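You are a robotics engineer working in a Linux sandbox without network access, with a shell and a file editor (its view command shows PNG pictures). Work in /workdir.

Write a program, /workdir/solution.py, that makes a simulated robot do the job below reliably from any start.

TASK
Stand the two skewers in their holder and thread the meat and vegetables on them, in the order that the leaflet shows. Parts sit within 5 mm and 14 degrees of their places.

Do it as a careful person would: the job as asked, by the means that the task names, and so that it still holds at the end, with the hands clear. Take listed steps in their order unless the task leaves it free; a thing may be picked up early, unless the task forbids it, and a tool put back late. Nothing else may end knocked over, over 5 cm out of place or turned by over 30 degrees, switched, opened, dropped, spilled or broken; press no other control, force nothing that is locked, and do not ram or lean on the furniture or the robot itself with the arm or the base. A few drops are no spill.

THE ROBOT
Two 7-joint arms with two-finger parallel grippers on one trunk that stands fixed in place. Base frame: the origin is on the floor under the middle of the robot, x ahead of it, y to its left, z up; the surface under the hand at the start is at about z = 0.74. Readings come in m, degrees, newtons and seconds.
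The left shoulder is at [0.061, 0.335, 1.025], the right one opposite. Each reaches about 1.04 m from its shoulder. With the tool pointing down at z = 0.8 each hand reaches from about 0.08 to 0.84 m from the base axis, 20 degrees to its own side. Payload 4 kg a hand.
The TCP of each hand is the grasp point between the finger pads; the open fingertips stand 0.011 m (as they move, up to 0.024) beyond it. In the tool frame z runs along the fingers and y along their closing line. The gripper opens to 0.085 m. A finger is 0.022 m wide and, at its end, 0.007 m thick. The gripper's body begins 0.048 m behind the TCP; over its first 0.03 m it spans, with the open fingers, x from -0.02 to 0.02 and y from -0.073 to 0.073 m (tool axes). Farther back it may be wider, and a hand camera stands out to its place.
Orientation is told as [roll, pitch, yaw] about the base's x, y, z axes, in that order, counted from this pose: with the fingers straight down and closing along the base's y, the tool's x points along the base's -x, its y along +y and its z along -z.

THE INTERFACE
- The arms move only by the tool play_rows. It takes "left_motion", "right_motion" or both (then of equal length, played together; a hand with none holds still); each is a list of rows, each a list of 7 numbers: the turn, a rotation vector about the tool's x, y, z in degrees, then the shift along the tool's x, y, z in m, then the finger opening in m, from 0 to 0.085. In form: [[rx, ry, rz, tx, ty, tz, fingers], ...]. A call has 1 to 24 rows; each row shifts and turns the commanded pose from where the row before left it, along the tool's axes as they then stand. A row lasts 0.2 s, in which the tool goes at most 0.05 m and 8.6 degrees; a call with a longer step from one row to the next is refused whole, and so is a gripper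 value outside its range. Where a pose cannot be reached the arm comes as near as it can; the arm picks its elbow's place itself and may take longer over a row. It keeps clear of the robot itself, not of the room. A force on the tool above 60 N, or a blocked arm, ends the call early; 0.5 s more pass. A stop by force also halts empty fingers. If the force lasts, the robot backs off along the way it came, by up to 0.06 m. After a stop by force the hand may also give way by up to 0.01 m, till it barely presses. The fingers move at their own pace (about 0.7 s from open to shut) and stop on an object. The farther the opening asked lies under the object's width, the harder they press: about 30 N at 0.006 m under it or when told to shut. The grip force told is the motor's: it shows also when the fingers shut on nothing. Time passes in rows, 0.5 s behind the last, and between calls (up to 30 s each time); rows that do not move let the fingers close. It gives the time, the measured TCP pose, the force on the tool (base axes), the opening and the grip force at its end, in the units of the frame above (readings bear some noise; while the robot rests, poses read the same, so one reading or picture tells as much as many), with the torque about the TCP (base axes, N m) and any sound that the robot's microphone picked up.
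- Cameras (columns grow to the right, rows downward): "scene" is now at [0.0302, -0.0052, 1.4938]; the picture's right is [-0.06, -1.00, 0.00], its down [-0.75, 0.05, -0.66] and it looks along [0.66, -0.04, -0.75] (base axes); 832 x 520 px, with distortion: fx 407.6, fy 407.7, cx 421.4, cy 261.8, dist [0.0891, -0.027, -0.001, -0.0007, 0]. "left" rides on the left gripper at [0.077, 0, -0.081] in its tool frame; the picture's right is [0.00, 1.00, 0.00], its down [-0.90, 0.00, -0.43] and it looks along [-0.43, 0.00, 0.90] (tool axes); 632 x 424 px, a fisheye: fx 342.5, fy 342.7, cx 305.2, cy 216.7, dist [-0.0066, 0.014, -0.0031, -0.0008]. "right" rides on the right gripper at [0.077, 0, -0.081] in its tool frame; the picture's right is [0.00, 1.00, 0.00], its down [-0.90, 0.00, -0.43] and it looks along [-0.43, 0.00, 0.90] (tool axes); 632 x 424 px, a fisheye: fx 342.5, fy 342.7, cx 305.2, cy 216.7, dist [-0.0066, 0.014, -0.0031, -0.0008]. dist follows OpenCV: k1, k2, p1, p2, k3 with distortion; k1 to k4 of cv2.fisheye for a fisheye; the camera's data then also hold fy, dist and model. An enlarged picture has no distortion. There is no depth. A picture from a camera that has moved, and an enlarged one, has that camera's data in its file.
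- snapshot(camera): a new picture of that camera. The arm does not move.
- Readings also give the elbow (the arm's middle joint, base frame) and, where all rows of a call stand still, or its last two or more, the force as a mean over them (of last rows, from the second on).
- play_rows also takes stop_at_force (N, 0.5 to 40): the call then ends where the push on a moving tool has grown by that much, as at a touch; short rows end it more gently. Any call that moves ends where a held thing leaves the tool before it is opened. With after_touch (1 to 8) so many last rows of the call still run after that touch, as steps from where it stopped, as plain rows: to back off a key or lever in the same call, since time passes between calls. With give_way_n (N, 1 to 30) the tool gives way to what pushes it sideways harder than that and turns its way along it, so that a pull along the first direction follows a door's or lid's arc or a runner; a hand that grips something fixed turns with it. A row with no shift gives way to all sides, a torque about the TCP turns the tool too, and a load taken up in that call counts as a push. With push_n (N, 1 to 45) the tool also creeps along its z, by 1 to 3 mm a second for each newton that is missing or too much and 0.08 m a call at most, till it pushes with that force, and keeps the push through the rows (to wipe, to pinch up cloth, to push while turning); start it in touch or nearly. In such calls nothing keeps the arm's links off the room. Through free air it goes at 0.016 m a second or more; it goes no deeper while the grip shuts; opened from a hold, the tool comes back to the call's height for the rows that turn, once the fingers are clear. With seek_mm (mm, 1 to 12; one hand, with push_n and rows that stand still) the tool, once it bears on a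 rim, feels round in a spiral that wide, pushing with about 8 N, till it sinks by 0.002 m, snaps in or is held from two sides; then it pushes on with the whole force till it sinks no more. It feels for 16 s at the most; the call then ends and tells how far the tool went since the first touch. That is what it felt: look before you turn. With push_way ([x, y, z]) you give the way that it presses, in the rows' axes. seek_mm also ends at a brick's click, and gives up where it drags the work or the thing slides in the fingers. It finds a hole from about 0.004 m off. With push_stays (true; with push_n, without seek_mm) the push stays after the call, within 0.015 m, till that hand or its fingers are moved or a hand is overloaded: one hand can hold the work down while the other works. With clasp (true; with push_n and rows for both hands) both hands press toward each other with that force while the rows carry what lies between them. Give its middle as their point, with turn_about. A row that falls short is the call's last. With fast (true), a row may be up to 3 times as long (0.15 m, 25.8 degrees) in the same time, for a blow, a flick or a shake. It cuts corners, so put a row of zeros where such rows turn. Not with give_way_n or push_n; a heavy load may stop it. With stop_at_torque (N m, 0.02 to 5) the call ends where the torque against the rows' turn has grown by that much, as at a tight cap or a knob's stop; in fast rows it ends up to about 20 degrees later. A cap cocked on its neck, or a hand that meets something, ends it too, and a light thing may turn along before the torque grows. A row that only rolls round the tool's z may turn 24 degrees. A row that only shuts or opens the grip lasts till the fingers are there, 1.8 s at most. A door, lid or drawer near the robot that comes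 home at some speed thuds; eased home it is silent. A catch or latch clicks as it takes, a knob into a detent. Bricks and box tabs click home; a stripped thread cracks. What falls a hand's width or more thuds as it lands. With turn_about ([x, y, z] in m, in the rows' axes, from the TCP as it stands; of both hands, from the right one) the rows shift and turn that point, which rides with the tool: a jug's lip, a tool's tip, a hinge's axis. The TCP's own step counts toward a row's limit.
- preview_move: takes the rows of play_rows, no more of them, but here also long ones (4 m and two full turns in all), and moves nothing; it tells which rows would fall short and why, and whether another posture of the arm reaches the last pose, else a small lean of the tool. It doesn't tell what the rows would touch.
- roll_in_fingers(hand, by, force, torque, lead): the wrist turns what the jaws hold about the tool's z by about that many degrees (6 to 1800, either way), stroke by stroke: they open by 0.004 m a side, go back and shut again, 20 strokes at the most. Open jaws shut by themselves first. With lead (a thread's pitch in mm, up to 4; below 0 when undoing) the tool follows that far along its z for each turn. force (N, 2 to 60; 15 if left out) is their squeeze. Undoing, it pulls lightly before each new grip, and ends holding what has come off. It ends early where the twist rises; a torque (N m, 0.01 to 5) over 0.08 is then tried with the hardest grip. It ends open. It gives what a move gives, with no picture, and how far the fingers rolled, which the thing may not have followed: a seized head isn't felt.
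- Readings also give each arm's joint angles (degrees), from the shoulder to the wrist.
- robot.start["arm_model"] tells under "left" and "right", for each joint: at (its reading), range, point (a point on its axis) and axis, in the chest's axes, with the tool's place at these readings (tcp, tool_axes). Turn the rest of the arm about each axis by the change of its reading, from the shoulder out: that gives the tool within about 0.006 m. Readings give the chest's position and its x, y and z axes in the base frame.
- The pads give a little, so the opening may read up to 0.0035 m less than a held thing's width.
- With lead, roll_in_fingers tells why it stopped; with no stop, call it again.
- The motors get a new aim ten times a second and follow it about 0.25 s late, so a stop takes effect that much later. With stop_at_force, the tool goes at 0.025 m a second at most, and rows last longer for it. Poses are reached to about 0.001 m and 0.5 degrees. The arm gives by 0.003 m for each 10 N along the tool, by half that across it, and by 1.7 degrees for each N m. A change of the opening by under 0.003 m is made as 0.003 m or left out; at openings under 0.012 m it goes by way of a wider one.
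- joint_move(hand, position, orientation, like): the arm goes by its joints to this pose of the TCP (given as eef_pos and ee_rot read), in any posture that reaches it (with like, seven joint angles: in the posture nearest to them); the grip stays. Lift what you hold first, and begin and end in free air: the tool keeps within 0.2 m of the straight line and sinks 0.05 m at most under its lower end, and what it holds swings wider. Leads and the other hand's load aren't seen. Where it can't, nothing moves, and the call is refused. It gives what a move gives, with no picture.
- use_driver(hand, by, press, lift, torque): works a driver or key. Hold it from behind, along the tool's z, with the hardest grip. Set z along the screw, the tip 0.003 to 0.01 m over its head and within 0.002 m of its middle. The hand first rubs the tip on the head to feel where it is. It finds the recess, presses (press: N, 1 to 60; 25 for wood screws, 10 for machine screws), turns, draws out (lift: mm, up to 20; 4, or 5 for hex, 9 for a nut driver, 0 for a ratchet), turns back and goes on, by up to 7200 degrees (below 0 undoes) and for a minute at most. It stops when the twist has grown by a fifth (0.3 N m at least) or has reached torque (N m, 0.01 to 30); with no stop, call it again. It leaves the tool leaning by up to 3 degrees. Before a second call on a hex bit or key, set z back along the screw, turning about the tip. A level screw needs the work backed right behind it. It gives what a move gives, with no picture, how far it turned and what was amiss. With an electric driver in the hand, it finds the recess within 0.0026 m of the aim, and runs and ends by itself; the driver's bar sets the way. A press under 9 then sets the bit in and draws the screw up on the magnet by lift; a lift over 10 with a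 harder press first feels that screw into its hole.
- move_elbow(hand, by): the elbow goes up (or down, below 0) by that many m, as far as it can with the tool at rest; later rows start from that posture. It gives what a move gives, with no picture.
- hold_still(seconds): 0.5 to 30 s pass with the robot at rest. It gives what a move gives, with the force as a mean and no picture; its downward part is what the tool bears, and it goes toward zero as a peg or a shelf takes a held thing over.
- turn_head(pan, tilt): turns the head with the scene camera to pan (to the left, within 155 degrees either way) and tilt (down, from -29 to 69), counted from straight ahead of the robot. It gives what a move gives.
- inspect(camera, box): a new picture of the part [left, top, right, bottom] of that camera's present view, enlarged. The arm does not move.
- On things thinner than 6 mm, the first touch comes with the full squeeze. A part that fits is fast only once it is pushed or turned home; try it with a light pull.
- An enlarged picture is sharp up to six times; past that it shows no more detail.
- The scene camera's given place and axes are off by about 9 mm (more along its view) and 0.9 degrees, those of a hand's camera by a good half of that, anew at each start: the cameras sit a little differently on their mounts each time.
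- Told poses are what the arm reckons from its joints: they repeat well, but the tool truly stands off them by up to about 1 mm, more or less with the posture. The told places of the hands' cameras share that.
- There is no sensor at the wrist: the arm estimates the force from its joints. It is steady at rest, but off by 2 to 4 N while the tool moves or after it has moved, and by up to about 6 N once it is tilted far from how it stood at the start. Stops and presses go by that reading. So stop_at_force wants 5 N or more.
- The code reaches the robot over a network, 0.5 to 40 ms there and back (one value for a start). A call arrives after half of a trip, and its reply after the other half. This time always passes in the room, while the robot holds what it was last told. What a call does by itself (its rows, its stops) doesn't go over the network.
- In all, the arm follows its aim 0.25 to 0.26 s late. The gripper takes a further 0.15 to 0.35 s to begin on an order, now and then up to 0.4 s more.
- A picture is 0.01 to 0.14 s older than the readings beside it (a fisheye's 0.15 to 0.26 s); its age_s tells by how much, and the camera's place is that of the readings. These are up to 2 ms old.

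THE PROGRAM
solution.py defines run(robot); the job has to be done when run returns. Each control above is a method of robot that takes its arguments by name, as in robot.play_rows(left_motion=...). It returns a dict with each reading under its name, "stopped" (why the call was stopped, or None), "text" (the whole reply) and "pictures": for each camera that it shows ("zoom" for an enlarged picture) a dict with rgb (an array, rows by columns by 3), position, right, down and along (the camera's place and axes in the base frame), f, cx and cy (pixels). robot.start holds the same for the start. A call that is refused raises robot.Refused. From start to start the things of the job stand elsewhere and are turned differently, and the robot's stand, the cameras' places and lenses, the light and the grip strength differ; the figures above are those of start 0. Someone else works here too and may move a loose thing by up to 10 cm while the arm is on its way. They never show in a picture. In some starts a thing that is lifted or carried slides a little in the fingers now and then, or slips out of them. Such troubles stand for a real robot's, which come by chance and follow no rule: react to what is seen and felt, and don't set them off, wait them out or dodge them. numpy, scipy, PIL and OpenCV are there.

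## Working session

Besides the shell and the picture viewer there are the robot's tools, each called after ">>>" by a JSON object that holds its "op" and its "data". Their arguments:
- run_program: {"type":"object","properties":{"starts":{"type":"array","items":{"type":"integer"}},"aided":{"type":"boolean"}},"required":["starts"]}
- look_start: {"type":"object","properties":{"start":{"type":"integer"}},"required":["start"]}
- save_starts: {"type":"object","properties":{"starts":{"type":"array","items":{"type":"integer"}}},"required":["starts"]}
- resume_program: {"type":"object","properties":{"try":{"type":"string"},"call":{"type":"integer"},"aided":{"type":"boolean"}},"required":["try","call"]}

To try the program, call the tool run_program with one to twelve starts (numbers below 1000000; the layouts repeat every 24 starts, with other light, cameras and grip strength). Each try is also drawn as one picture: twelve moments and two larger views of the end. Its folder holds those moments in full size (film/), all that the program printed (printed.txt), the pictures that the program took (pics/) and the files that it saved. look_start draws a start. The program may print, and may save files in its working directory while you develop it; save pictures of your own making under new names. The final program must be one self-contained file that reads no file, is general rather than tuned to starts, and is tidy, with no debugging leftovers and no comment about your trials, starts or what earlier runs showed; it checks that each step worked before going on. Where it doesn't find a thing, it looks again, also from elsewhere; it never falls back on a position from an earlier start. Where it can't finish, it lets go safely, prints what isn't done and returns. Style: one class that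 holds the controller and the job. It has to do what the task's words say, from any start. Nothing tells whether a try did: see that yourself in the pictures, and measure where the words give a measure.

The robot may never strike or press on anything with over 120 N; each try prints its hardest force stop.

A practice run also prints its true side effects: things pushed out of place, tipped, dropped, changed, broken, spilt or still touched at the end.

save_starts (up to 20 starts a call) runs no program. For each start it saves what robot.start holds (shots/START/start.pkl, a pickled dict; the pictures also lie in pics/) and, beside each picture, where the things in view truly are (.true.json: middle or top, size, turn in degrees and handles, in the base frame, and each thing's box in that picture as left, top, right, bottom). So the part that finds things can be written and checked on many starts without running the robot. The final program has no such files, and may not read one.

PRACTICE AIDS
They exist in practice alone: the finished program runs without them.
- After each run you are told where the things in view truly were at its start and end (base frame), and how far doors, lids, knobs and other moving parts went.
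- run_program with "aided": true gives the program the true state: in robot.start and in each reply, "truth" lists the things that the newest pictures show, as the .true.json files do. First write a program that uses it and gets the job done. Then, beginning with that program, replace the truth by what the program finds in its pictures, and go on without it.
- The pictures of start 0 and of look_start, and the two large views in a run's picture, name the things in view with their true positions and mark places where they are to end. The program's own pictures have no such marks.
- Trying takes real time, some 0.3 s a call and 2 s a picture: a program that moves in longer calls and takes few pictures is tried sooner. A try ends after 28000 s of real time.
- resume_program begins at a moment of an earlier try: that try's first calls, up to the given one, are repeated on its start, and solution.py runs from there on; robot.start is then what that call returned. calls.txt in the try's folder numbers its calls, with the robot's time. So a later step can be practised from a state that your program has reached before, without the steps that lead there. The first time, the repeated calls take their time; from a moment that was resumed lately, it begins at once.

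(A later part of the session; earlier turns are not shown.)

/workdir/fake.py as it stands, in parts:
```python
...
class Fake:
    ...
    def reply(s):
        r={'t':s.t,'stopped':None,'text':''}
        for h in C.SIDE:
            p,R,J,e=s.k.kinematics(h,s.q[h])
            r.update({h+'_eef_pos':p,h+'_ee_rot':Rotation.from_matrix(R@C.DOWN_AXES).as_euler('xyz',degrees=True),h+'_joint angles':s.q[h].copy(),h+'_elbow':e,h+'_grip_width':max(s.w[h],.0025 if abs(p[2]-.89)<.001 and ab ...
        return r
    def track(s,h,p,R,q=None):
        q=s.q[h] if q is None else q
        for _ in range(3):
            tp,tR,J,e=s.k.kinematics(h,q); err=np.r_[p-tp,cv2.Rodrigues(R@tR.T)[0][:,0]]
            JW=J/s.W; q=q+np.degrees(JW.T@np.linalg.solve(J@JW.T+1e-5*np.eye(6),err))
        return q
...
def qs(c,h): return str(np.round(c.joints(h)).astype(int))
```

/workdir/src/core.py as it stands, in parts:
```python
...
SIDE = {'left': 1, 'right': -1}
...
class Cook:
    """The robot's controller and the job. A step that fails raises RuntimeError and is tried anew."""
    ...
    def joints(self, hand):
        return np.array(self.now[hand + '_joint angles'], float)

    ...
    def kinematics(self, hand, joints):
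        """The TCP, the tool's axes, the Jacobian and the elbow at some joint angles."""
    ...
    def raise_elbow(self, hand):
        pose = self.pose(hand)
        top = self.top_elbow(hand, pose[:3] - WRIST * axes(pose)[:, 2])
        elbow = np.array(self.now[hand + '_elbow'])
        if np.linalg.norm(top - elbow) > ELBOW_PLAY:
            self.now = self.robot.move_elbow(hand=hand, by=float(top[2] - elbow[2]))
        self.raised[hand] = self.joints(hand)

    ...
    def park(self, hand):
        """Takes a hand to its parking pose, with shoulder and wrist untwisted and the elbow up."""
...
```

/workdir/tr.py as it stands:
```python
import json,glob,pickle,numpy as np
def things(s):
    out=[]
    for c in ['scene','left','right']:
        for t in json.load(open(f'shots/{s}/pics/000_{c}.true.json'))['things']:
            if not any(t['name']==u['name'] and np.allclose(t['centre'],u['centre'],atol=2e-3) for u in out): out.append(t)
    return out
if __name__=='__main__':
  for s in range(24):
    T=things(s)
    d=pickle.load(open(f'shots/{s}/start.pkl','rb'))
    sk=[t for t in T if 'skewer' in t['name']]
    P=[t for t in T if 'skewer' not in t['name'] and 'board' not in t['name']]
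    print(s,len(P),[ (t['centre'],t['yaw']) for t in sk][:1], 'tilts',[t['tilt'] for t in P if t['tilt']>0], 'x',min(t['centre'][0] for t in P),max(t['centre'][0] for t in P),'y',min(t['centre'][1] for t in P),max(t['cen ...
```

```bash
cd /workdir && for s in 1010 1074; do head -16 runs/051_start$s/out.txt | cut -c1-170; grep -c '!!' runs/051_start$s/out.txt; done; cp src/core.py src/core_052.py; cp src/core.py solution.py; diff src/core_042.py solution.py; awk 'length>120' solution.py | wc -l; python3 -m pyflakes solution.py 2>&1 | head -3; grep -n "open(\|pickle\|truth\|start [0-9]" solution.py
```

```text
0/0 > prepare
   elbow 2 right [123 -13 114  95  12  80 170] [0.1207, -0.3978, 1.4359]
   mv 9 l 26 [670.0 320.0 1050.0|180 0 22] err [0.2 0.0 0.4] q [11 26 16 76 -9 56  6] ey 0.30 g 85.3 0.1 
9/8 > untwist right
   mv 15 r 25 [678.8 -329.9 1114.4|199 -0 54] err [0.3 -0.0 -0.2] q [136 -17 143 101 -42  23  65] ey -0.40 g 85.3 0.1 
   mv 17 r 2 [699.0 -329.2 1117.7|186 -0 58] err [-0.3 -0.7 0.2] q [148 -15 150 105 -42   6  53] ey -0.37 g 85.3 0.0 
   mv 18 r 1 [709.2 -328.8 1119.3|180 -0 60] err [0.0 0.7 -0.1] q [167 -15 168 106 -41  -1  44] ey -0.34 g 85.3 0.0 
   untwisted 26 [ -2  15  -2 105 -38  -1  39] [709.3 -329.2 1118.6|180 0 60]
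   mv 28 r 6 [670.0 -320.0 1050.0|180 0 22] err [-0.4 0.4 1.0] q [ 22  28  35  76 -21  59  14] ey -0.26 g 85.3 0.1 
   pic 0 scene (520, 832)
   pic 1 scene (520, 832)
   mv 32 l 1 [670.0 290.0 1050.0|180 0 22] err [-0.2 -0.4 0.1] q [14 27 16 76 -8 56  1] ey 0.29 g 85.3 0.1 
   mv 34 r 6 [670.0 -570.0 1050.0|180 0 22] err [0.8 -0.1 -0.2] q [-11  36  30  63 -32  69  41] ey -0.38 g 85.3 0.0 
   pic 2 scene (518, 832)
   pic 3 scene (518, 832)
   mv 37 l 9 [618.0 -20.0 880.0|220 0 22] err [-1.2 -0.2 0.3] q [ 55  55  31  58  -4  66 -76] ey 0.05 g 85.3 0.1 
0
0/0 > prepare
   elbow 2 left [145 -16 130  86  12  84 164] [0.1609, 0.381, 1.4301]
   elbow 4 right [  5  20 -33  84  11  79 142] [0.2011, -0.325, 1.421]
4/4 > untwist left
   mv 10 l 25 [682.3 324.3 1116.0|161 0 54] err [-0.1 -0.1 0.3] q [138 -17 144 101 -42  23  64] ey 0.40 g 85.2 0.1 
   mv 12 l 2 [700.1 327.1 1118.3|174 0 58] err [0.9 0.3 0.3] q [150 -15 152 105 -41   6  52] ey 0.37 g 85.2 0.0 
   mv 13 l 1 [709.0 328.5 1119.5|180 0 60] err [-0.1 0.3 -0.6] q [168 -15 169 106 -41   0  44] ey 0.33 g 85.2 0.1 
   untwisted 21 [  0  15   0 105 -35  -1  35] [708.7 328.3 1119.1|180 -0 60]
   mv 23 l 6 [670.0 320.0 1050.0|180 0 22] err [-0.2 0.3 0.6] q [ 21  28  33  76 -20  58  14] ey 0.27 g 85.2 0.0 
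   mv 30 r 26 [670.0 -320.0 1050.0|180 0 22] err [0.1 0.4 -0.1] q [ 8 26 11 76 -7 56  4] ey -0.31 g 85.2 0.1 
   pic 0 scene (520, 832)
   pic 1 scene (520, 832)
   mv 34 l 2 [670.0 378.0 1050.0|180 0 22] err [0.2 0.2 -1.2] q [ 13  28  31  76 -22  59  21] ey 0.29 g 85.2 0.2 
   mv 36 r 4 [670.0 -482.0 1050.0|180 0 22] err [-1.2 -1.1 0.1] q [-12  29   9  71 -13  60  24] ey -0.38 g 85.2 0.2 
   pic 2 scene (518, 832)
   pic 3 scene (518, 832)
0
590c590
<         """Takes a hand to its parking pose, with the wrist untwisted and the elbow up."""
---
>         """Takes a hand to its parking pose, with shoulder and wrist untwisted and the elbow up."""
592c592
<             return joints[5] < 0 or abs(joints[4]) > 85
---
>             return joints[1] < 0 or joints[5] < 0 or abs(joints[4]) > 85
606,607c606,607
<         """Straightens the wrist high over the table, where its joints can turn back with the tool at
<         rest; tells whether there was a way there."""
---
>         """Straightens the wrist high over the table, where the arm's joints can turn back with the tool
>         at rest; tells whether there was a way there."""
0
python3.13: No module named pyflakes
```

View /workdir/runs/051_start1010/film.png

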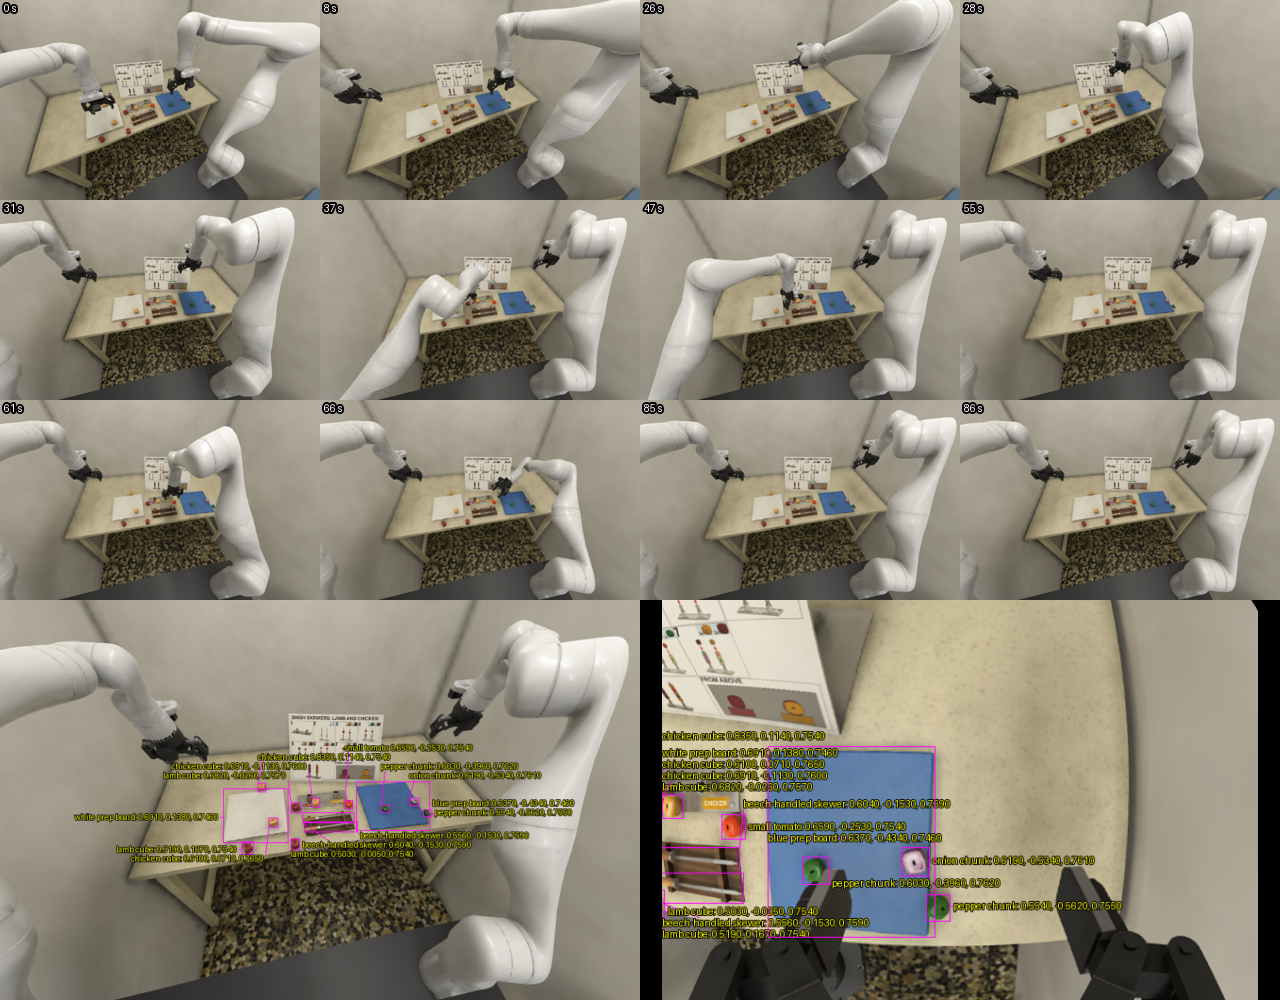

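```bash
cd /workdir && cat > tflip2.py <<'E'
from fake import *
import sys,time
rng=np.random.default_rng(int(sys.argv[1])); bad=0; N=0; t0=time.time()
while time.time()-t0<240:
    n,h=[(111,'left'),(1010,'right'),(1034,'right'),(1047,'left'),(1049,'right'),(1074,'left'),(1097,'right')][N%7]; N+=1
    f=Fake(n); p,R,_,_=f.k.kinematics(h,f.q[h]); q=f.q[h]+rng.normal(0,(12,6,12,0,0,0,0)); p=p+rng.normal(0,(.03,.04,.025))
    for _ in range(6): q=f.track(h,p,R,q)
    if np.abs(q).max()>172: continue
    f.q[h]=q; c=C.Cook(f); c.now=f.reply(); c.yaw={k:180-s*c.joints(k)[6] for k,s in C.SIDE.items()}
    try:
        c.raise_elbow(h); c.park(h)
        if c.joints(h)[1]<0 or f.hit: bad+=1; print(n,q.round(),qs(c,h),f.jm,len(f.hit),flush=True)
    except RuntimeError as e: bad+=1; print(n,q.round(),'ERR',e,qs(c,h),flush=True)
print(bad,'of',N)
E
export OMP_NUM_THREADS=1; (python3 tflip2.py 1 > v/f1.txt &  W=.5 python3 tflip2.py 2 > v/f2.txt; wait); tail -12 v/f1.txt v/f2.txt
```

```text
tail: option used in invalid context -- 1
```

```bash
cd /workdir && tail -n 12 v/f1.txt; tail -n 12 v/f2.txt
```

```text
0 of 752
1074 [122. -57.  55.  88.  53. 120. 129.] [ 2 26  1 76  0 56 -1] 1 3
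1034 [104. -31.  70.  98.  29.  93. 145.] [ 2 26  1 76  0 56 -1] 1 5
111 [141. -62.  45.  94.  50. 126. 100.] [ 2 26  1 76  0 56 -1] 1 11
3 of 705
```

>>> {"op": "run_program", "data": {"starts": [111,1034,1049,121,122,123,125,126,127,128,129,130]}}

```text
start 111: the program ran to its end; ended at 1029 s after 665 calls; force stops 0; side effects: none; picture: runs/052_start111/film.png
truly, at the start (base frame, m): beech-handled skewer middle [0.556, -0.053, 0.759], turned 180.0 degrees; beech-handled skewer middle [0.604, -0.053, 0.759], turned -180.0 degrees; lamb cube middle [0.639, 0.177, 0.766], turned 35.0 degrees; onion chunk middle [0.739, -0.03, 0.755], turned -111.0 degrees; lamb cube middle [0.687, 0.273, 0.766], turned 88.0 degrees; pepper chunk middle [0.501, -0.219, 0.75], turned -97.0 degrees; lamb cube middle [0.693, 0.405, 0.754], turned 69.0 degrees; chicken cube middle [0.574, 0.096, 0.754], turned -91.0 degrees; pepper chunk middle [0.787, -0.385, 0.762], turned 84.0 degrees; chicken cube middle [0.753, 0.302, 0.765], turned 160.0 degrees; small tomato middle [0.599, -0.426, 0.766], turned 21.0 degrees; chicken cube middle [0.719, 0.045, 0.76], turned -124.0 degrees; white prep board middle [0.649, 0.227, 0.746], turned -97.0 degrees
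truly, at the end (base frame, m): beech-handled skewer middle [0.72, -0.11, 0.853], turned -91.0 degrees; beech-handled skewer middle [0.72, 0.01, 0.853], turned -90.0 degrees; lamb cube middle [0.72, 0.01, 0.822], turned 90.0 degrees; onion chunk middle [0.72, 0.01, 0.845], turned -90.0 degrees; lamb cube middle [0.72, 0.01, 0.868], turned 89.0 degrees; pepper chunk middle [0.72, -0.11, 0.845], turned -92.0 degrees; lamb cube middle [0.72, 0.01, 0.916], turned 88.0 degrees; chicken cube middle [0.72, -0.11, 0.868], turned -89.0 degrees; pepper chunk middle [0.72, 0.01, 0.892], turned 89.0 degrees; chicken cube middle [0.72, -0.11, 0.924], turned 88.0 degrees; small tomato middle [0.72, -0.11, 0.896], turned -90.0 degrees; chicken cube middle [0.72, -0.11, 0.821], turned 89.0 degrees; blue prep board middle [0.701, -0.364, 0.746], turned -88.0 degrees; white prep board middle [0.649, 0.227, 0.746], turned -97.0 degrees
Both skewers stand and are threaded.

start 1034: the program ran to its end; ended at 1228 s after 774 calls; force stops 0; side effects: none; picture: runs/052_start1034/film.png
truly, at the start (base frame, m): beech-handled skewer middle [0.556, -0.153, 0.759], turned 180.0 degrees; beech-handled skewer middle [0.604, -0.153, 0.759], turned -180.0 degrees; lamb cube middle [0.519, 0.167, 0.754], turned 25.0 degrees; onion chunk middle [0.619, -0.534, 0.761], turned -165.0 degrees; lamb cube middle [0.682, -0.026, 0.757], turned -92.0 degrees; pepper chunk middle [0.603, -0.396, 0.762], turned -64.0 degrees; lamb cube middle [0.503, -0.005, 0.754], turned 173.0 degrees; chicken cube middle [0.691, -0.113, 0.76], turned 157.0 degrees; pepper chunk middle [0.554, -0.562, 0.755], turned -133.0 degrees; chicken cube middle [0.835, 0.114, 0.754], turned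 163.0 degrees; small tomato middle [0.659, -0.253, 0.754], turned -167.0 degrees; chicken cube middle [0.61, 0.071, 0.765], turned 107.0 degrees; blue prep board middle [0.637, -0.434, 0.746], turned -93.0 degrees; white prep board middle [0.691, 0.138, 0.746], turned -90.0 degrees
truly, at the end (base frame, m): beech-handled skewer middle [0.72, -0.21, 0.853], turned -90.0 degrees; beech-handled skewer middle [0.72, -0.09, 0.853], turned -91.0 degrees; lamb cube middle [0.72, -0.091, 0.916], turned 89.0 degrees; onion chunk middle [0.72, -0.091, 0.845], turned -92.0 degrees; lamb cube middle [0.72, -0.091, 0.822], turned -93.0 degrees; pepper chunk middle [0.719, -0.21, 0.845], turned 89.0 degrees; lamb cube middle [0.72, -0.091, 0.868], turned 89.0 degrees; chicken cube middle [0.719, -0.21, 0.821], turned 88.0 degrees; pepper chunk middle [0.72, -0.091, 0.892], turned -91.0 degrees; chicken cube middle [0.719, -0.21, 0.924], turned 89.0 degrees; small tomato middle [0.72, -0.211, 0.896], turned 89.0 degrees; chicken cube middle [0.72, -0.21, 0.868], turned 91.0 degrees; white prep board middle [0.691, 0.138, 0.746], turned -90.0 degrees; blue prep board middle [0.637, -0.434, 0.746], turned -93.0 degrees
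Both skewers stand and are threaded.

start 1049: the program ran to its end; ended at 1173 s after 743 calls; force stops 0; side effects: none; picture: runs/052_start1049/film.png
truly, at the start (base frame, m): beech-handled skewer middle [0.556, -0.203, 0.759], turned 180.0 degrees; beech-handled skewer middle [0.604, -0.203, 0.759], turned -180.0 degrees; lamb cube middle [0.65, 0.229, 0.754], turned -132.0 degrees; onion chunk middle [0.675, -0.544, 0.761], turned -77.0 degrees; lamb cube middle [0.734, 0.237, 0.754], turned -112.0 degrees; pepper chunk middle [0.78, -0.492, 0.762], turned -139.0 degrees; lamb cube middle [0.634, -0.055, 0.757], turned -138.0 degrees; chicken cube middle [0.676, -0.059, 0.755], turned 10.0 degrees; pepper chunk middle [0.772, -0.39, 0.75], turned -163.0 degrees; chicken cube middle [0.744, -0.184, 0.76], turned 24.0 degrees; small tomato middle [0.59, -0.585, 0.766], turned 136.0 degrees; chicken cube middle [0.501, 0.1, 0.753], turned 3.0 degrees; white prep board middle [0.685, 0.09, 0.746], turned -90.0 degrees
truly, at the end (base frame, m): beech-handled skewer middle [0.72, -0.26, 0.853], turned -91.0 degrees; beech-handled skewer middle [0.72, -0.14, 0.853], turned -90.0 degrees; lamb cube middle [0.72, -0.14, 0.868], turned 88.0 degrees; onion chunk middle [0.72, -0.141, 0.845], turned -91.0 degrees; lamb cube middle [0.72, -0.14, 0.916], turned -95.0 degrees; pepper chunk middle [0.72, -0.141, 0.892], turned -92.0 degrees; lamb cube middle [0.72, -0.14, 0.822], turned 92.0 degrees; chicken cube middle [0.72, -0.26, 0.868], turned -91.0 degrees; pepper chunk middle [0.72, -0.26, 0.845], turned 88.0 degrees; chicken cube middle [0.72, -0.26, 0.821], turned 89.0 degrees; small tomato middle [0.72, -0.26, 0.896], turned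 -91.0 degrees; chicken cube middle [0.72, -0.26, 0.924], turned 91.0 degrees; blue prep board middle [0.678, -0.51, 0.746], turned -106.0 degrees; white prep board middle [0.685, 0.09, 0.746], turned -90.0 degrees
Both skewers stand and are threaded.

start 121: the program ran to its end; ended at 1144 s after 721 calls; force stops 0; side effects: none; picture: runs/052_start121/film.png
truly, at the start (base frame, m): beech-handled skewer middle [0.556, -0.053, 0.759], turned 180.0 degrees; beech-handled skewer middle [0.604, -0.053, 0.759], turned -180.0 degrees; lamb cube middle [0.666, -0.036, 0.757], turned -9.0 degrees; onion chunk middle [0.504, -0.185, 0.749], turned 142.0 degrees; lamb cube middle [0.75, 0.182, 0.766], turned 56.0 degrees; pepper chunk middle [0.598, -0.254, 0.755], turned -84.0 degrees; lamb cube middle [0.694, 0.245, 0.766], turned 115.0 degrees; chicken cube middle [0.685, 0.392, 0.754], turned -2.0 degrees; pepper chunk middle [0.775, -0.341, 0.762], turned -165.0 degrees; chicken cube middle [0.815, 0.091, 0.754], turned 75.0 degrees; small tomato middle [0.757, -0.095, 0.76], turned -167.0 degrees; chicken cube middle [0.628, 0.103, 0.758], turned 91.0 degrees; white prep board middle [0.685, 0.24, 0.746], turned -90.0 degrees; blue prep board middle [0.661, -0.38, 0.746], turned -83.0 degrees
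truly, at the end (base frame, m): beech-handled skewer middle [0.72, -0.11, 0.853], turned -90.0 degrees; beech-handled skewer middle [0.72, 0.01, 0.853], turned -90.0 degrees; lamb cube middle [0.72, 0.01, 0.822], turned -93.0 degrees; onion chunk middle [0.72, 0.01, 0.845], turned 84.0 degrees; lamb cube middle [0.72, 0.009, 0.916], turned 89.0 degrees; pepper chunk middle [0.719, -0.11, 0.845], turned -92.0 degrees; lamb cube middle [0.72, 0.009, 0.868], turned 87.0 degrees; chicken cube middle [0.719, -0.111, 0.924], turned 90.0 degrees; pepper chunk middle [0.72, 0.01, 0.892], turned -90.0 degrees; chicken cube middle [0.719, -0.11, 0.821], turned 87.0 degrees; small tomato middle [0.719, -0.11, 0.896], turned 89.0 degrees; chicken cube middle [0.719, -0.11, 0.868], turned -92.0 degrees; blue prep board middle [0.661, -0.38, 0.746], turned -83.0 degrees; white prep board middle [0.685, 0.24, 0.746], turned -90.0 degrees
Both skewers stand and are threaded.

start 122: the program ran to its end; ended at 1092 s after 706 calls; force stops 0; side effects: none; picture: runs/052_start122/film.png
truly, at the start (base frame, m): beech-handled skewer middle [0.556, -0.153, 0.759], turned 180.0 degrees; beech-handled skewer middle [0.604, -0.153, 0.759], turned -180.0 degrees; lamb cube middle [0.519, 0.167, 0.754], turned 25.0 degrees; onion chunk middle [0.619, -0.534, 0.761], turned -165.0 degrees; lamb cube middle [0.682, -0.026, 0.757], turned -92.0 degrees; pepper chunk middle [0.603, -0.396, 0.762], turned -64.0 degrees; lamb cube middle [0.503, -0.005, 0.754], turned 173.0 degrees; chicken cube middle [0.691, -0.113, 0.76], turned 157.0 degrees; pepper chunk middle [0.554, -0.562, 0.755], turned -133.0 degrees; chicken cube middle [0.835, 0.114, 0.754],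 turned 163.0 degrees; small tomato middle [0.659, -0.253, 0.754], turned -167.0 degrees; chicken cube middle [0.61, 0.071, 0.765], turned 107.0 degrees; blue prep board middle [0.637, -0.434, 0.746], turned -93.0 degrees; white prep board middle [0.691, 0.138, 0.746], turned -90.0 degrees
truly, at the end (base frame, m): beech-handled skewer middle [0.72, -0.21, 0.853], turned -89.0 degrees; beech-handled skewer middle [0.72, -0.09, 0.853], turned -90.0 degrees; lamb cube middle [0.72, -0.09, 0.916], turned 89.0 degrees; onion chunk middle [0.72, -0.09, 0.845], turned -90.0 degrees; lamb cube middle [0.72, -0.09, 0.822], turned -94.0 degrees; pepper chunk middle [0.72, -0.209, 0.845], turned 89.0 degrees; lamb cube middle [0.72, -0.091, 0.868], turned -93.0 degrees; chicken cube middle [0.72, -0.209, 0.821], turned -90.0 degrees; pepper chunk middle [0.72, -0.09, 0.892], turned -91.0 degrees; chicken cube middle [0.72, -0.209, 0.924], turned 88.0 degrees; small tomato middle [0.72, -0.209, 0.896], turned 90.0 degrees; chicken cube middle [0.719, -0.21, 0.868], turned 88.0 degrees; white prep board middle [0.691, 0.138, 0.746], turned -90.0 degrees; blue prep board middle [0.637, -0.434, 0.746], turned -93.0 degrees
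Both skewers stand and are threaded.

start 123: the program ran to its end; ended at 1288 s after 829 calls; force stops 0; side effects: none; picture: runs/052_start123/film.png
truly, at the start (base frame, m): beech-handled skewer middle [0.556, -0.103, 0.759], turned 180.0 degrees; beech-handled skewer middle [0.604, -0.103, 0.759], turned -180.0 degrees; lamb cube middle [0.838, 0.275, 0.754], turned 53.0 degrees; onion chunk middle [0.661, -0.305, 0.761], turned -88.0 degrees; lamb cube middle [0.818, -0.052, 0.754], turned 86.0 degrees; pepper chunk middle [0.704, -0.458, 0.762], turned 28.0 degrees; lamb cube middle [0.664, 0.317, 0.766], turned 71.0 degrees; chicken cube middle [0.721, 0.256, 0.765], turned -58.0 degrees; pepper chunk middle [0.757, -0.259, 0.762], turned 92.0 degrees; chicken cube middle [0.742, 0.344, 0.754], turned -63.0 degrees; small tomato middle [0.574, -0.407, 0.766], turned -158.0 degrees; chicken cube middle [0.542, 0.259, 0.765], turned -52.0 degrees; white prep board middle [0.645, 0.214, 0.746], turned -96.0 degrees
truly, at the end (base frame, m): beech-handled skewer middle [0.72, -0.16, 0.853], turned -91.0 degrees; beech-handled skewer middle [0.72, -0.04, 0.853], turned -90.0 degrees; lamb cube middle [0.72, -0.041, 0.916], turned 87.0 degrees; onion chunk middle [0.72, -0.041, 0.845], turned -93.0 degrees; lamb cube middle [0.72, -0.041, 0.822], turned 89.0 degrees; pepper chunk middle [0.72, -0.041, 0.892], turned -91.0 degrees; lamb cube middle [0.72, -0.04, 0.868], turned 88.0 degrees; chicken cube middle [0.72, -0.16, 0.821], turned 88.0 degrees; pepper chunk middle [0.72, -0.16, 0.845], turned 89.0 degrees; chicken cube middle [0.721, -0.16, 0.924], turned 88.0 degrees; small tomato middle [0.72, -0.16, 0.896], turned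 84.0 degrees; chicken cube middle [0.721, -0.161, 0.868], turned -90.0 degrees; white prep board middle [0.645, 0.214, 0.746], turned -96.0 degrees; blue prep board middle [0.693, -0.358, 0.746], turned -84.0 degrees
what the right hand carried slipped out
the lamb has slid in the fingers
Both skewers stand and are threaded.

start 125: the program ran to its end; ended at 1458 s after 918 calls; force stops 0; side effects: none; picture: runs/052_start125/film.png
truly, at the start (base frame, m): beech-handled skewer middle [0.556, -0.053, 0.759], turned 180.0 degrees; beech-handled skewer middle [0.604, -0.053, 0.759], turned -180.0 degrees; lamb cube middle [0.774, 0.189, 0.754], turned 174.0 degrees; onion chunk middle [0.738, -0.444, 0.761], turned -122.0 degrees; lamb cube middle [0.651, -0.063, 0.754], turned 68.0 degrees; pepper chunk middle [0.659, -0.49, 0.754], turned -115.0 degrees; lamb cube middle [0.637, 0.142, 0.766], turned -156.0 degrees; chicken cube middle [0.72, 0.309, 0.765], turned -141.0 degrees; pepper chunk middle [0.774, -0.049, 0.752], turned -175.0 degrees; chicken cube middle [0.711, 0.406, 0.754], turned 32.0 degrees; small tomato middle [0.663, -0.182, 0.755], turned -7.0 degrees; chicken cube middle [0.718, 0.251, 0.765], turned 154.0 degrees; white prep board middle [0.632, 0.216, 0.746], turned -93.0 degrees; blue prep board middle [0.661, -0.353, 0.746], turned -98.0 degrees
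truly, at the end (base frame, m): beech-handled skewer middle [0.72, -0.11, 0.853], turned -90.0 degrees; beech-handled skewer middle [0.72, 0.01, 0.853], turned -90.0 degrees; lamb cube middle [0.72, 0.01, 0.916], turned 89.0 degrees; onion chunk middle [0.721, 0.01, 0.845], turned -91.0 degrees; lamb cube middle [0.721, 0.01, 0.822], turned 89.0 degrees; pepper chunk middle [0.72, 0.01, 0.892], turned 90.0 degrees; lamb cube middle [0.721, 0.009, 0.868], turned 88.0 degrees; chicken cube middle [0.72, -0.11, 0.924], turned -90.0 degrees; pepper chunk middle [0.72, -0.11, 0.845], turned 89.0 degrees; chicken cube middle [0.72, -0.11, 0.868], turned -93.0 degrees; small tomato middle [0.72, -0.11, 0.896], turned 93.0 degrees; chicken cube middle [0.72, -0.11, 0.821], turned 88.0 degrees; blue prep board middle [0.661, -0.353, 0.746], turned -98.0 degrees; white prep board middle [0.632, 0.216, 0.746], turned -93.0 degrees
the handle does not go into the socket
the chicken has moved
the chicken has moved
the chicken has moved
the tomato has moved
Both skewers stand and are threaded.

start 126: the program ran to its end; ended at 1097 s after 709 calls; force stops 0; side effects: none; picture: runs/052_start126/film.png
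truly, at the start (base frame, m): beech-handled skewer middle [0.556, -0.103, 0.759], turned 180.0 degrees; beech-handled skewer middle [0.604, -0.103, 0.759], turned -180.0 degrees; lamb cube middle [0.516, 0.114, 0.766], turned -150.0 degrees; onion chunk middle [0.692, -0.322, 0.761], turned -13.0 degrees; lamb cube middle [0.714, 0.244, 0.766], turned 108.0 degrees; pepper chunk middle [0.551, -0.41, 0.752], turned -138.0 degrees; lamb cube middle [0.656, 0.195, 0.766], turned 164.0 degrees; chicken cube middle [0.751, -0.064, 0.76], turned -34.0 degrees; pepper chunk middle [0.81, -0.239, 0.75], turned -13.0 degrees; chicken cube middle [0.639, 0.123, 0.765], turned -78.0 degrees; small tomato middle [0.782, -0.544, 0.766], turned 161.0 degrees; chicken cube middle [0.688, -0.075, 0.76], turned 118.0 degrees; white prep board middle [0.636, 0.197, 0.746], turned -92.0 degrees
truly, at the end (base frame, m): beech-handled skewer middle [0.72, -0.16, 0.853], turned -90.0 degrees; beech-handled skewer middle [0.72, -0.04, 0.853], turned -90.0 degrees; lamb cube middle [0.72, -0.04, 0.868], turned 87.0 degrees; onion chunk middle [0.72, -0.04, 0.845], turned 87.0 degrees; lamb cube middle [0.72, -0.041, 0.916], turned 87.0 degrees; pepper chunk middle [0.72, -0.04, 0.892], turned -90.0 degrees; lamb cube middle [0.721, -0.04, 0.822], turned 89.0 degrees; chicken cube middle [0.72, -0.16, 0.821], turned -91.0 degrees; pepper chunk middle [0.721, -0.16, 0.845], turned -93.0 degrees; chicken cube middle [0.72, -0.159, 0.924], turned -89.0 degrees; small tomato middle [0.72, -0.159, 0.896], turned -90.0 degrees; chicken cube middle [0.72, -0.16, 0.868], turned 89.0 degrees; blue prep board middle [0.692, -0.44, 0.746], turned -94.0 degrees; white prep board middle [0.636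, 0.197, 0.746], turned -92.0 degrees; skewer leaflet middle [0.904, 0.016, 0.873], turned -90.0 degrees
what the right hand carried slipped out
what the right hand carried slipped out
Both skewers stand and are threaded.

start 127: the program ran to its end; ended at 1130 s after 766 calls; force stops 0; side effects: none; picture: runs/052_start127/film.png
truly, at the start (base frame, m): beech-handled skewer middle [0.556, -0.203, 0.759], turned 180.0 degrees; beech-handled skewer middle [0.604, -0.203, 0.759], turned -180.0 degrees; lamb cube middle [0.734, -0.227, 0.76], turned 24.0 degrees; onion chunk middle [0.661, -0.224, 0.749], turned -92.0 degrees; lamb cube middle [0.766, -0.063, 0.754], turned -80.0 degrees; pepper chunk middle [0.535, -0.547, 0.762], turned 77.0 degrees; lamb cube middle [0.583, -0.052, 0.754], turned 90.0 degrees; chicken cube middle [0.774, -0.166, 0.756], turned -131.0 degrees; pepper chunk middle [0.571, -0.606, 0.762], turned 86.0 degrees; chicken cube middle [0.605, 0.24, 0.757], turned 5.0 degrees; small tomato middle [0.814, -0.645, 0.756], turned -42.0 degrees; chicken cube middle [0.824, 0.197, 0.758], turned -8.0 degrees; white prep board middle [0.69, 0.111, 0.746], turned -84.0 degrees; blue prep board middle [0.657, -0.519, 0.746], turned -99.0 degrees
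truly, at the end (base frame, m): beech-handled skewer middle [0.72, -0.26, 0.853], turned -91.0 degrees; beech-handled skewer middle [0.72, -0.14, 0.853], turned -90.0 degrees; lamb cube middle [0.72, -0.141, 0.868], turned 89.0 degrees; onion chunk middle [0.72, -0.141, 0.845], turned -91.0 degrees; lamb cube middle [0.72, -0.141, 0.822], turned -89.0 degrees; pepper chunk middle [0.719, -0.26, 0.845], turned 89.0 degrees; lamb cube middle [0.72, -0.14, 0.916], turned 89.0 degrees; chicken cube middle [0.72, -0.26, 0.821], turned 89.0 degrees; pepper chunk middle [0.72, -0.141, 0.892], turned 90.0 degrees; chicken cube middle [0.72, -0.26, 0.924], turned -91.0 degrees; small tomato middle [0.72, -0.26, 0.896], turned 90.0 degrees; chicken cube middle [0.719, -0.26, 0.868], turned -91.0 degrees; blue prep board middle [0.657, -0.519, 0.746], turned -99.0 degrees; white prep board middle [0.69, 0.111, 0.746], turned -84.0 degrees
what the left hand carried slipped out
what the left hand carried slipped out
Both skewers stand and are threaded.

start 128: the program ran to its end; ended at 1131 s after 727 calls; force stops 0; side effects: none; picture: runs/052_start128/film.png
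truly, at the start (base frame, m): beech-handled skewer middle [0.556, -0.103, 0.759], turned 180.0 degrees; beech-handled skewer middle [0.604, -0.103, 0.759], turned -180.0 degrees; lamb cube middle [0.695, 0.266, 0.766], turned 129.0 degrees; onion chunk middle [0.774, -0.048, 0.751], turned 101.0 degrees; lamb cube middle [0.801, 0.06, 0.766], turned 178.0 degrees; pepper chunk middle [0.66, -0.274, 0.762], turned 59.0 degrees; lamb cube middle [0.658, 0.023, 0.754], turned 178.0 degrees; chicken cube middle [0.729, 0.349, 0.754], turned -87.0 degrees; pepper chunk middle [0.622, -0.505, 0.762], turned -26.0 degrees; chicken cube middle [0.589, 0.084, 0.765], turned 14.0 degrees; small tomato middle [0.753, -0.463, 0.766], turned -77.0 degrees; chicken cube middle [0.625, 0.269, 0.765], turned -164.0 degrees; white prep board middle [0.696, 0.174, 0.746], turned -90.0 degrees; blue prep board middle [0.658, -0.39, 0.746], turned -83.0 degrees
truly, at the end (base frame, m): beech-handled skewer middle [0.72, -0.16, 0.853], turned -90.0 degrees; beech-handled skewer middle [0.72, -0.04, 0.853], turned -91.0 degrees; lamb cube middle [0.72, -0.04, 0.868], turned 88.0 degrees; onion chunk middle [0.72, -0.04, 0.845], turned 89.0 degrees; lamb cube middle [0.719, -0.041, 0.916], turned 88.0 degrees; pepper chunk middle [0.719, -0.16, 0.845], turned 88.0 degrees; lamb cube middle [0.72, -0.04, 0.822], turned -91.0 degrees; chicken cube middle [0.72, -0.16, 0.924], turned -91.0 degrees; pepper chunk middle [0.72, -0.04, 0.892], turned 89.0 degrees; chicken cube middle [0.719, -0.159, 0.821], turned 88.0 degrees; small tomato middle [0.72, -0.159, 0.896], turned -92.0 degrees; chicken cube middle [0.72, -0.161, 0.868], turned -91.0 degrees; blue prep board middle [0.658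, -0.39, 0.746], turned -83.0 degrees; white prep board middle [0.696, 0.174, 0.746], turned -90.0 degrees
Both skewers stand and are threaded.

start 129: the program ran to its end; ended at 1300 s after 810 calls; force stops 0; side effects: none; picture: runs/052_start129/film.png
truly, at the start (base frame, m): beech-handled skewer middle [0.556, -0.053, 0.759], turned 180.0 degrees; beech-handled skewer middle [0.604, -0.053, 0.759], turned -180.0 degrees; lamb cube middle [0.75, -0.089, 0.76], turned -25.0 degrees; onion chunk middle [0.692, -0.269, 0.761], turned -10.0 degrees; lamb cube middle [0.715, 0.304, 0.766], turned 102.0 degrees; pepper chunk middle [0.59, -0.427, 0.762], turned -20.0 degrees; lamb cube middle [0.644, 0.354, 0.766], turned 60.0 degrees; chicken cube middle [0.725, 0.078, 0.756], turned -54.0 degrees; pepper chunk middle [0.508, -0.12, 0.75], turned -11.0 degrees; chicken cube middle [0.788, 0.323, 0.765], turned 8.0 degrees; small tomato middle [0.707, -0.516, 0.755], turned 161.0 degrees; chicken cube middle [0.559, 0.391, 0.758], turned -111.0 degrees; blue prep board middle [0.684, -0.375, 0.746], turned -97.0 degrees; white prep board middle [0.676, 0.275, 0.746], turned -77.0 degrees
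truly, at the end (base frame, m): beech-handled skewer middle [0.72, -0.11, 0.853], turned -91.0 degrees; beech-handled skewer middle [0.72, 0.01, 0.853], turned -90.0 degrees; lamb cube middle [0.72, 0.009, 0.822], turned -91.0 degrees; onion chunk middle [0.72, 0.01, 0.845], turned -91.0 degrees; lamb cube middle [0.719, 0.01, 0.868], turned 88.0 degrees; pepper chunk middle [0.72, -0.11, 0.845], turned -92.0 degrees; lamb cube middle [0.72, 0.01, 0.916], turned 89.0 degrees; chicken cube middle [0.72, -0.11, 0.821], turned 90.0 degrees; pepper chunk middle [0.72, 0.009, 0.892], turned 90.0 degrees; chicken cube middle [0.72, -0.11, 0.868], turned -91.0 degrees; small tomato middle [0.72, -0.11, 0.896], turned -89.0 degrees; chicken cube middle [0.72, -0.11, 0.924], turned -92.0 degrees; white prep board middle [0.676, 0.275, 0.746], turned -77.0 degrees; blue prep board middle [0.684, -0.375, 0.746], turned -97.0 degrees
Both skewers stand and are threaded.

start 130: the program ran to its end; ended at 1075 s after 705 calls; force stops 0; side effects: none; picture: runs/052_start130/film.png
truly, at the start (base frame, m): beech-handled skewer middle [0.556, -0.103, 0.759], turned 180.0 degrees; beech-handled skewer middle [0.604, -0.103, 0.759], turned -180.0 degrees; lamb cube middle [0.755, -0.16, 0.76], turned 108.0 degrees; onion chunk middle [0.651, -0.397, 0.761], turned -147.0 degrees; lamb cube middle [0.578, 0.348, 0.754], turned -63.0 degrees; pepper chunk middle [0.589, -0.494, 0.762], turned -165.0 degrees; lamb cube middle [0.674, 0.315, 0.766], turned 151.0 degrees; chicken cube middle [0.523, 0.13, 0.757], turned 179.0 degrees; pepper chunk middle [0.671, -0.146, 0.753], turned -27.0 degrees; chicken cube middle [0.768, 0.016, 0.757], turned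 -24.0 degrees; small tomato middle [0.684, -0.226, 0.755], turned -56.0 degrees; chicken cube middle [0.733, -0.092, 0.76], turned 107.0 degrees; blue prep board middle [0.664, -0.417, 0.746], turned -83.0 degrees; white prep board middle [0.655, 0.217, 0.746], turned -82.0 degrees
truly, at the end (base frame, m): beech-handled skewer middle [0.72, -0.16, 0.853], turned -90.0 degrees; beech-handled skewer middle [0.72, -0.04, 0.853], turned -90.0 degrees; lamb cube middle [0.72, -0.04, 0.822], turned 90.0 degrees; onion chunk middle [0.72, -0.04, 0.845], turned -92.0 degrees; lamb cube middle [0.72, -0.041, 0.916], turned -94.0 degrees; pepper chunk middle [0.72, -0.04, 0.892], turned 90.0 degrees; lamb cube middle [0.72, -0.041, 0.868], turned 88.0 degrees; chicken cube middle [0.721, -0.16, 0.924], turned 88.0 degrees; pepper chunk middle [0.721, -0.16, 0.845], turned 90.0 degrees; chicken cube middle [0.72, -0.16, 0.821], turned -90.0 degrees; small tomato middle [0.72, -0.16, 0.896], turned -89.0 degrees; chicken cube middle [0.72, -0.16, 0.868], turned 88.0 degrees; white prep board middle [0.655, 0.217, 0.746], turned -82.0 degrees; blue prep board middle [0.664, -0.417, 0.746], turned -83.0 degrees
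Both skewers stand and are threaded.
```

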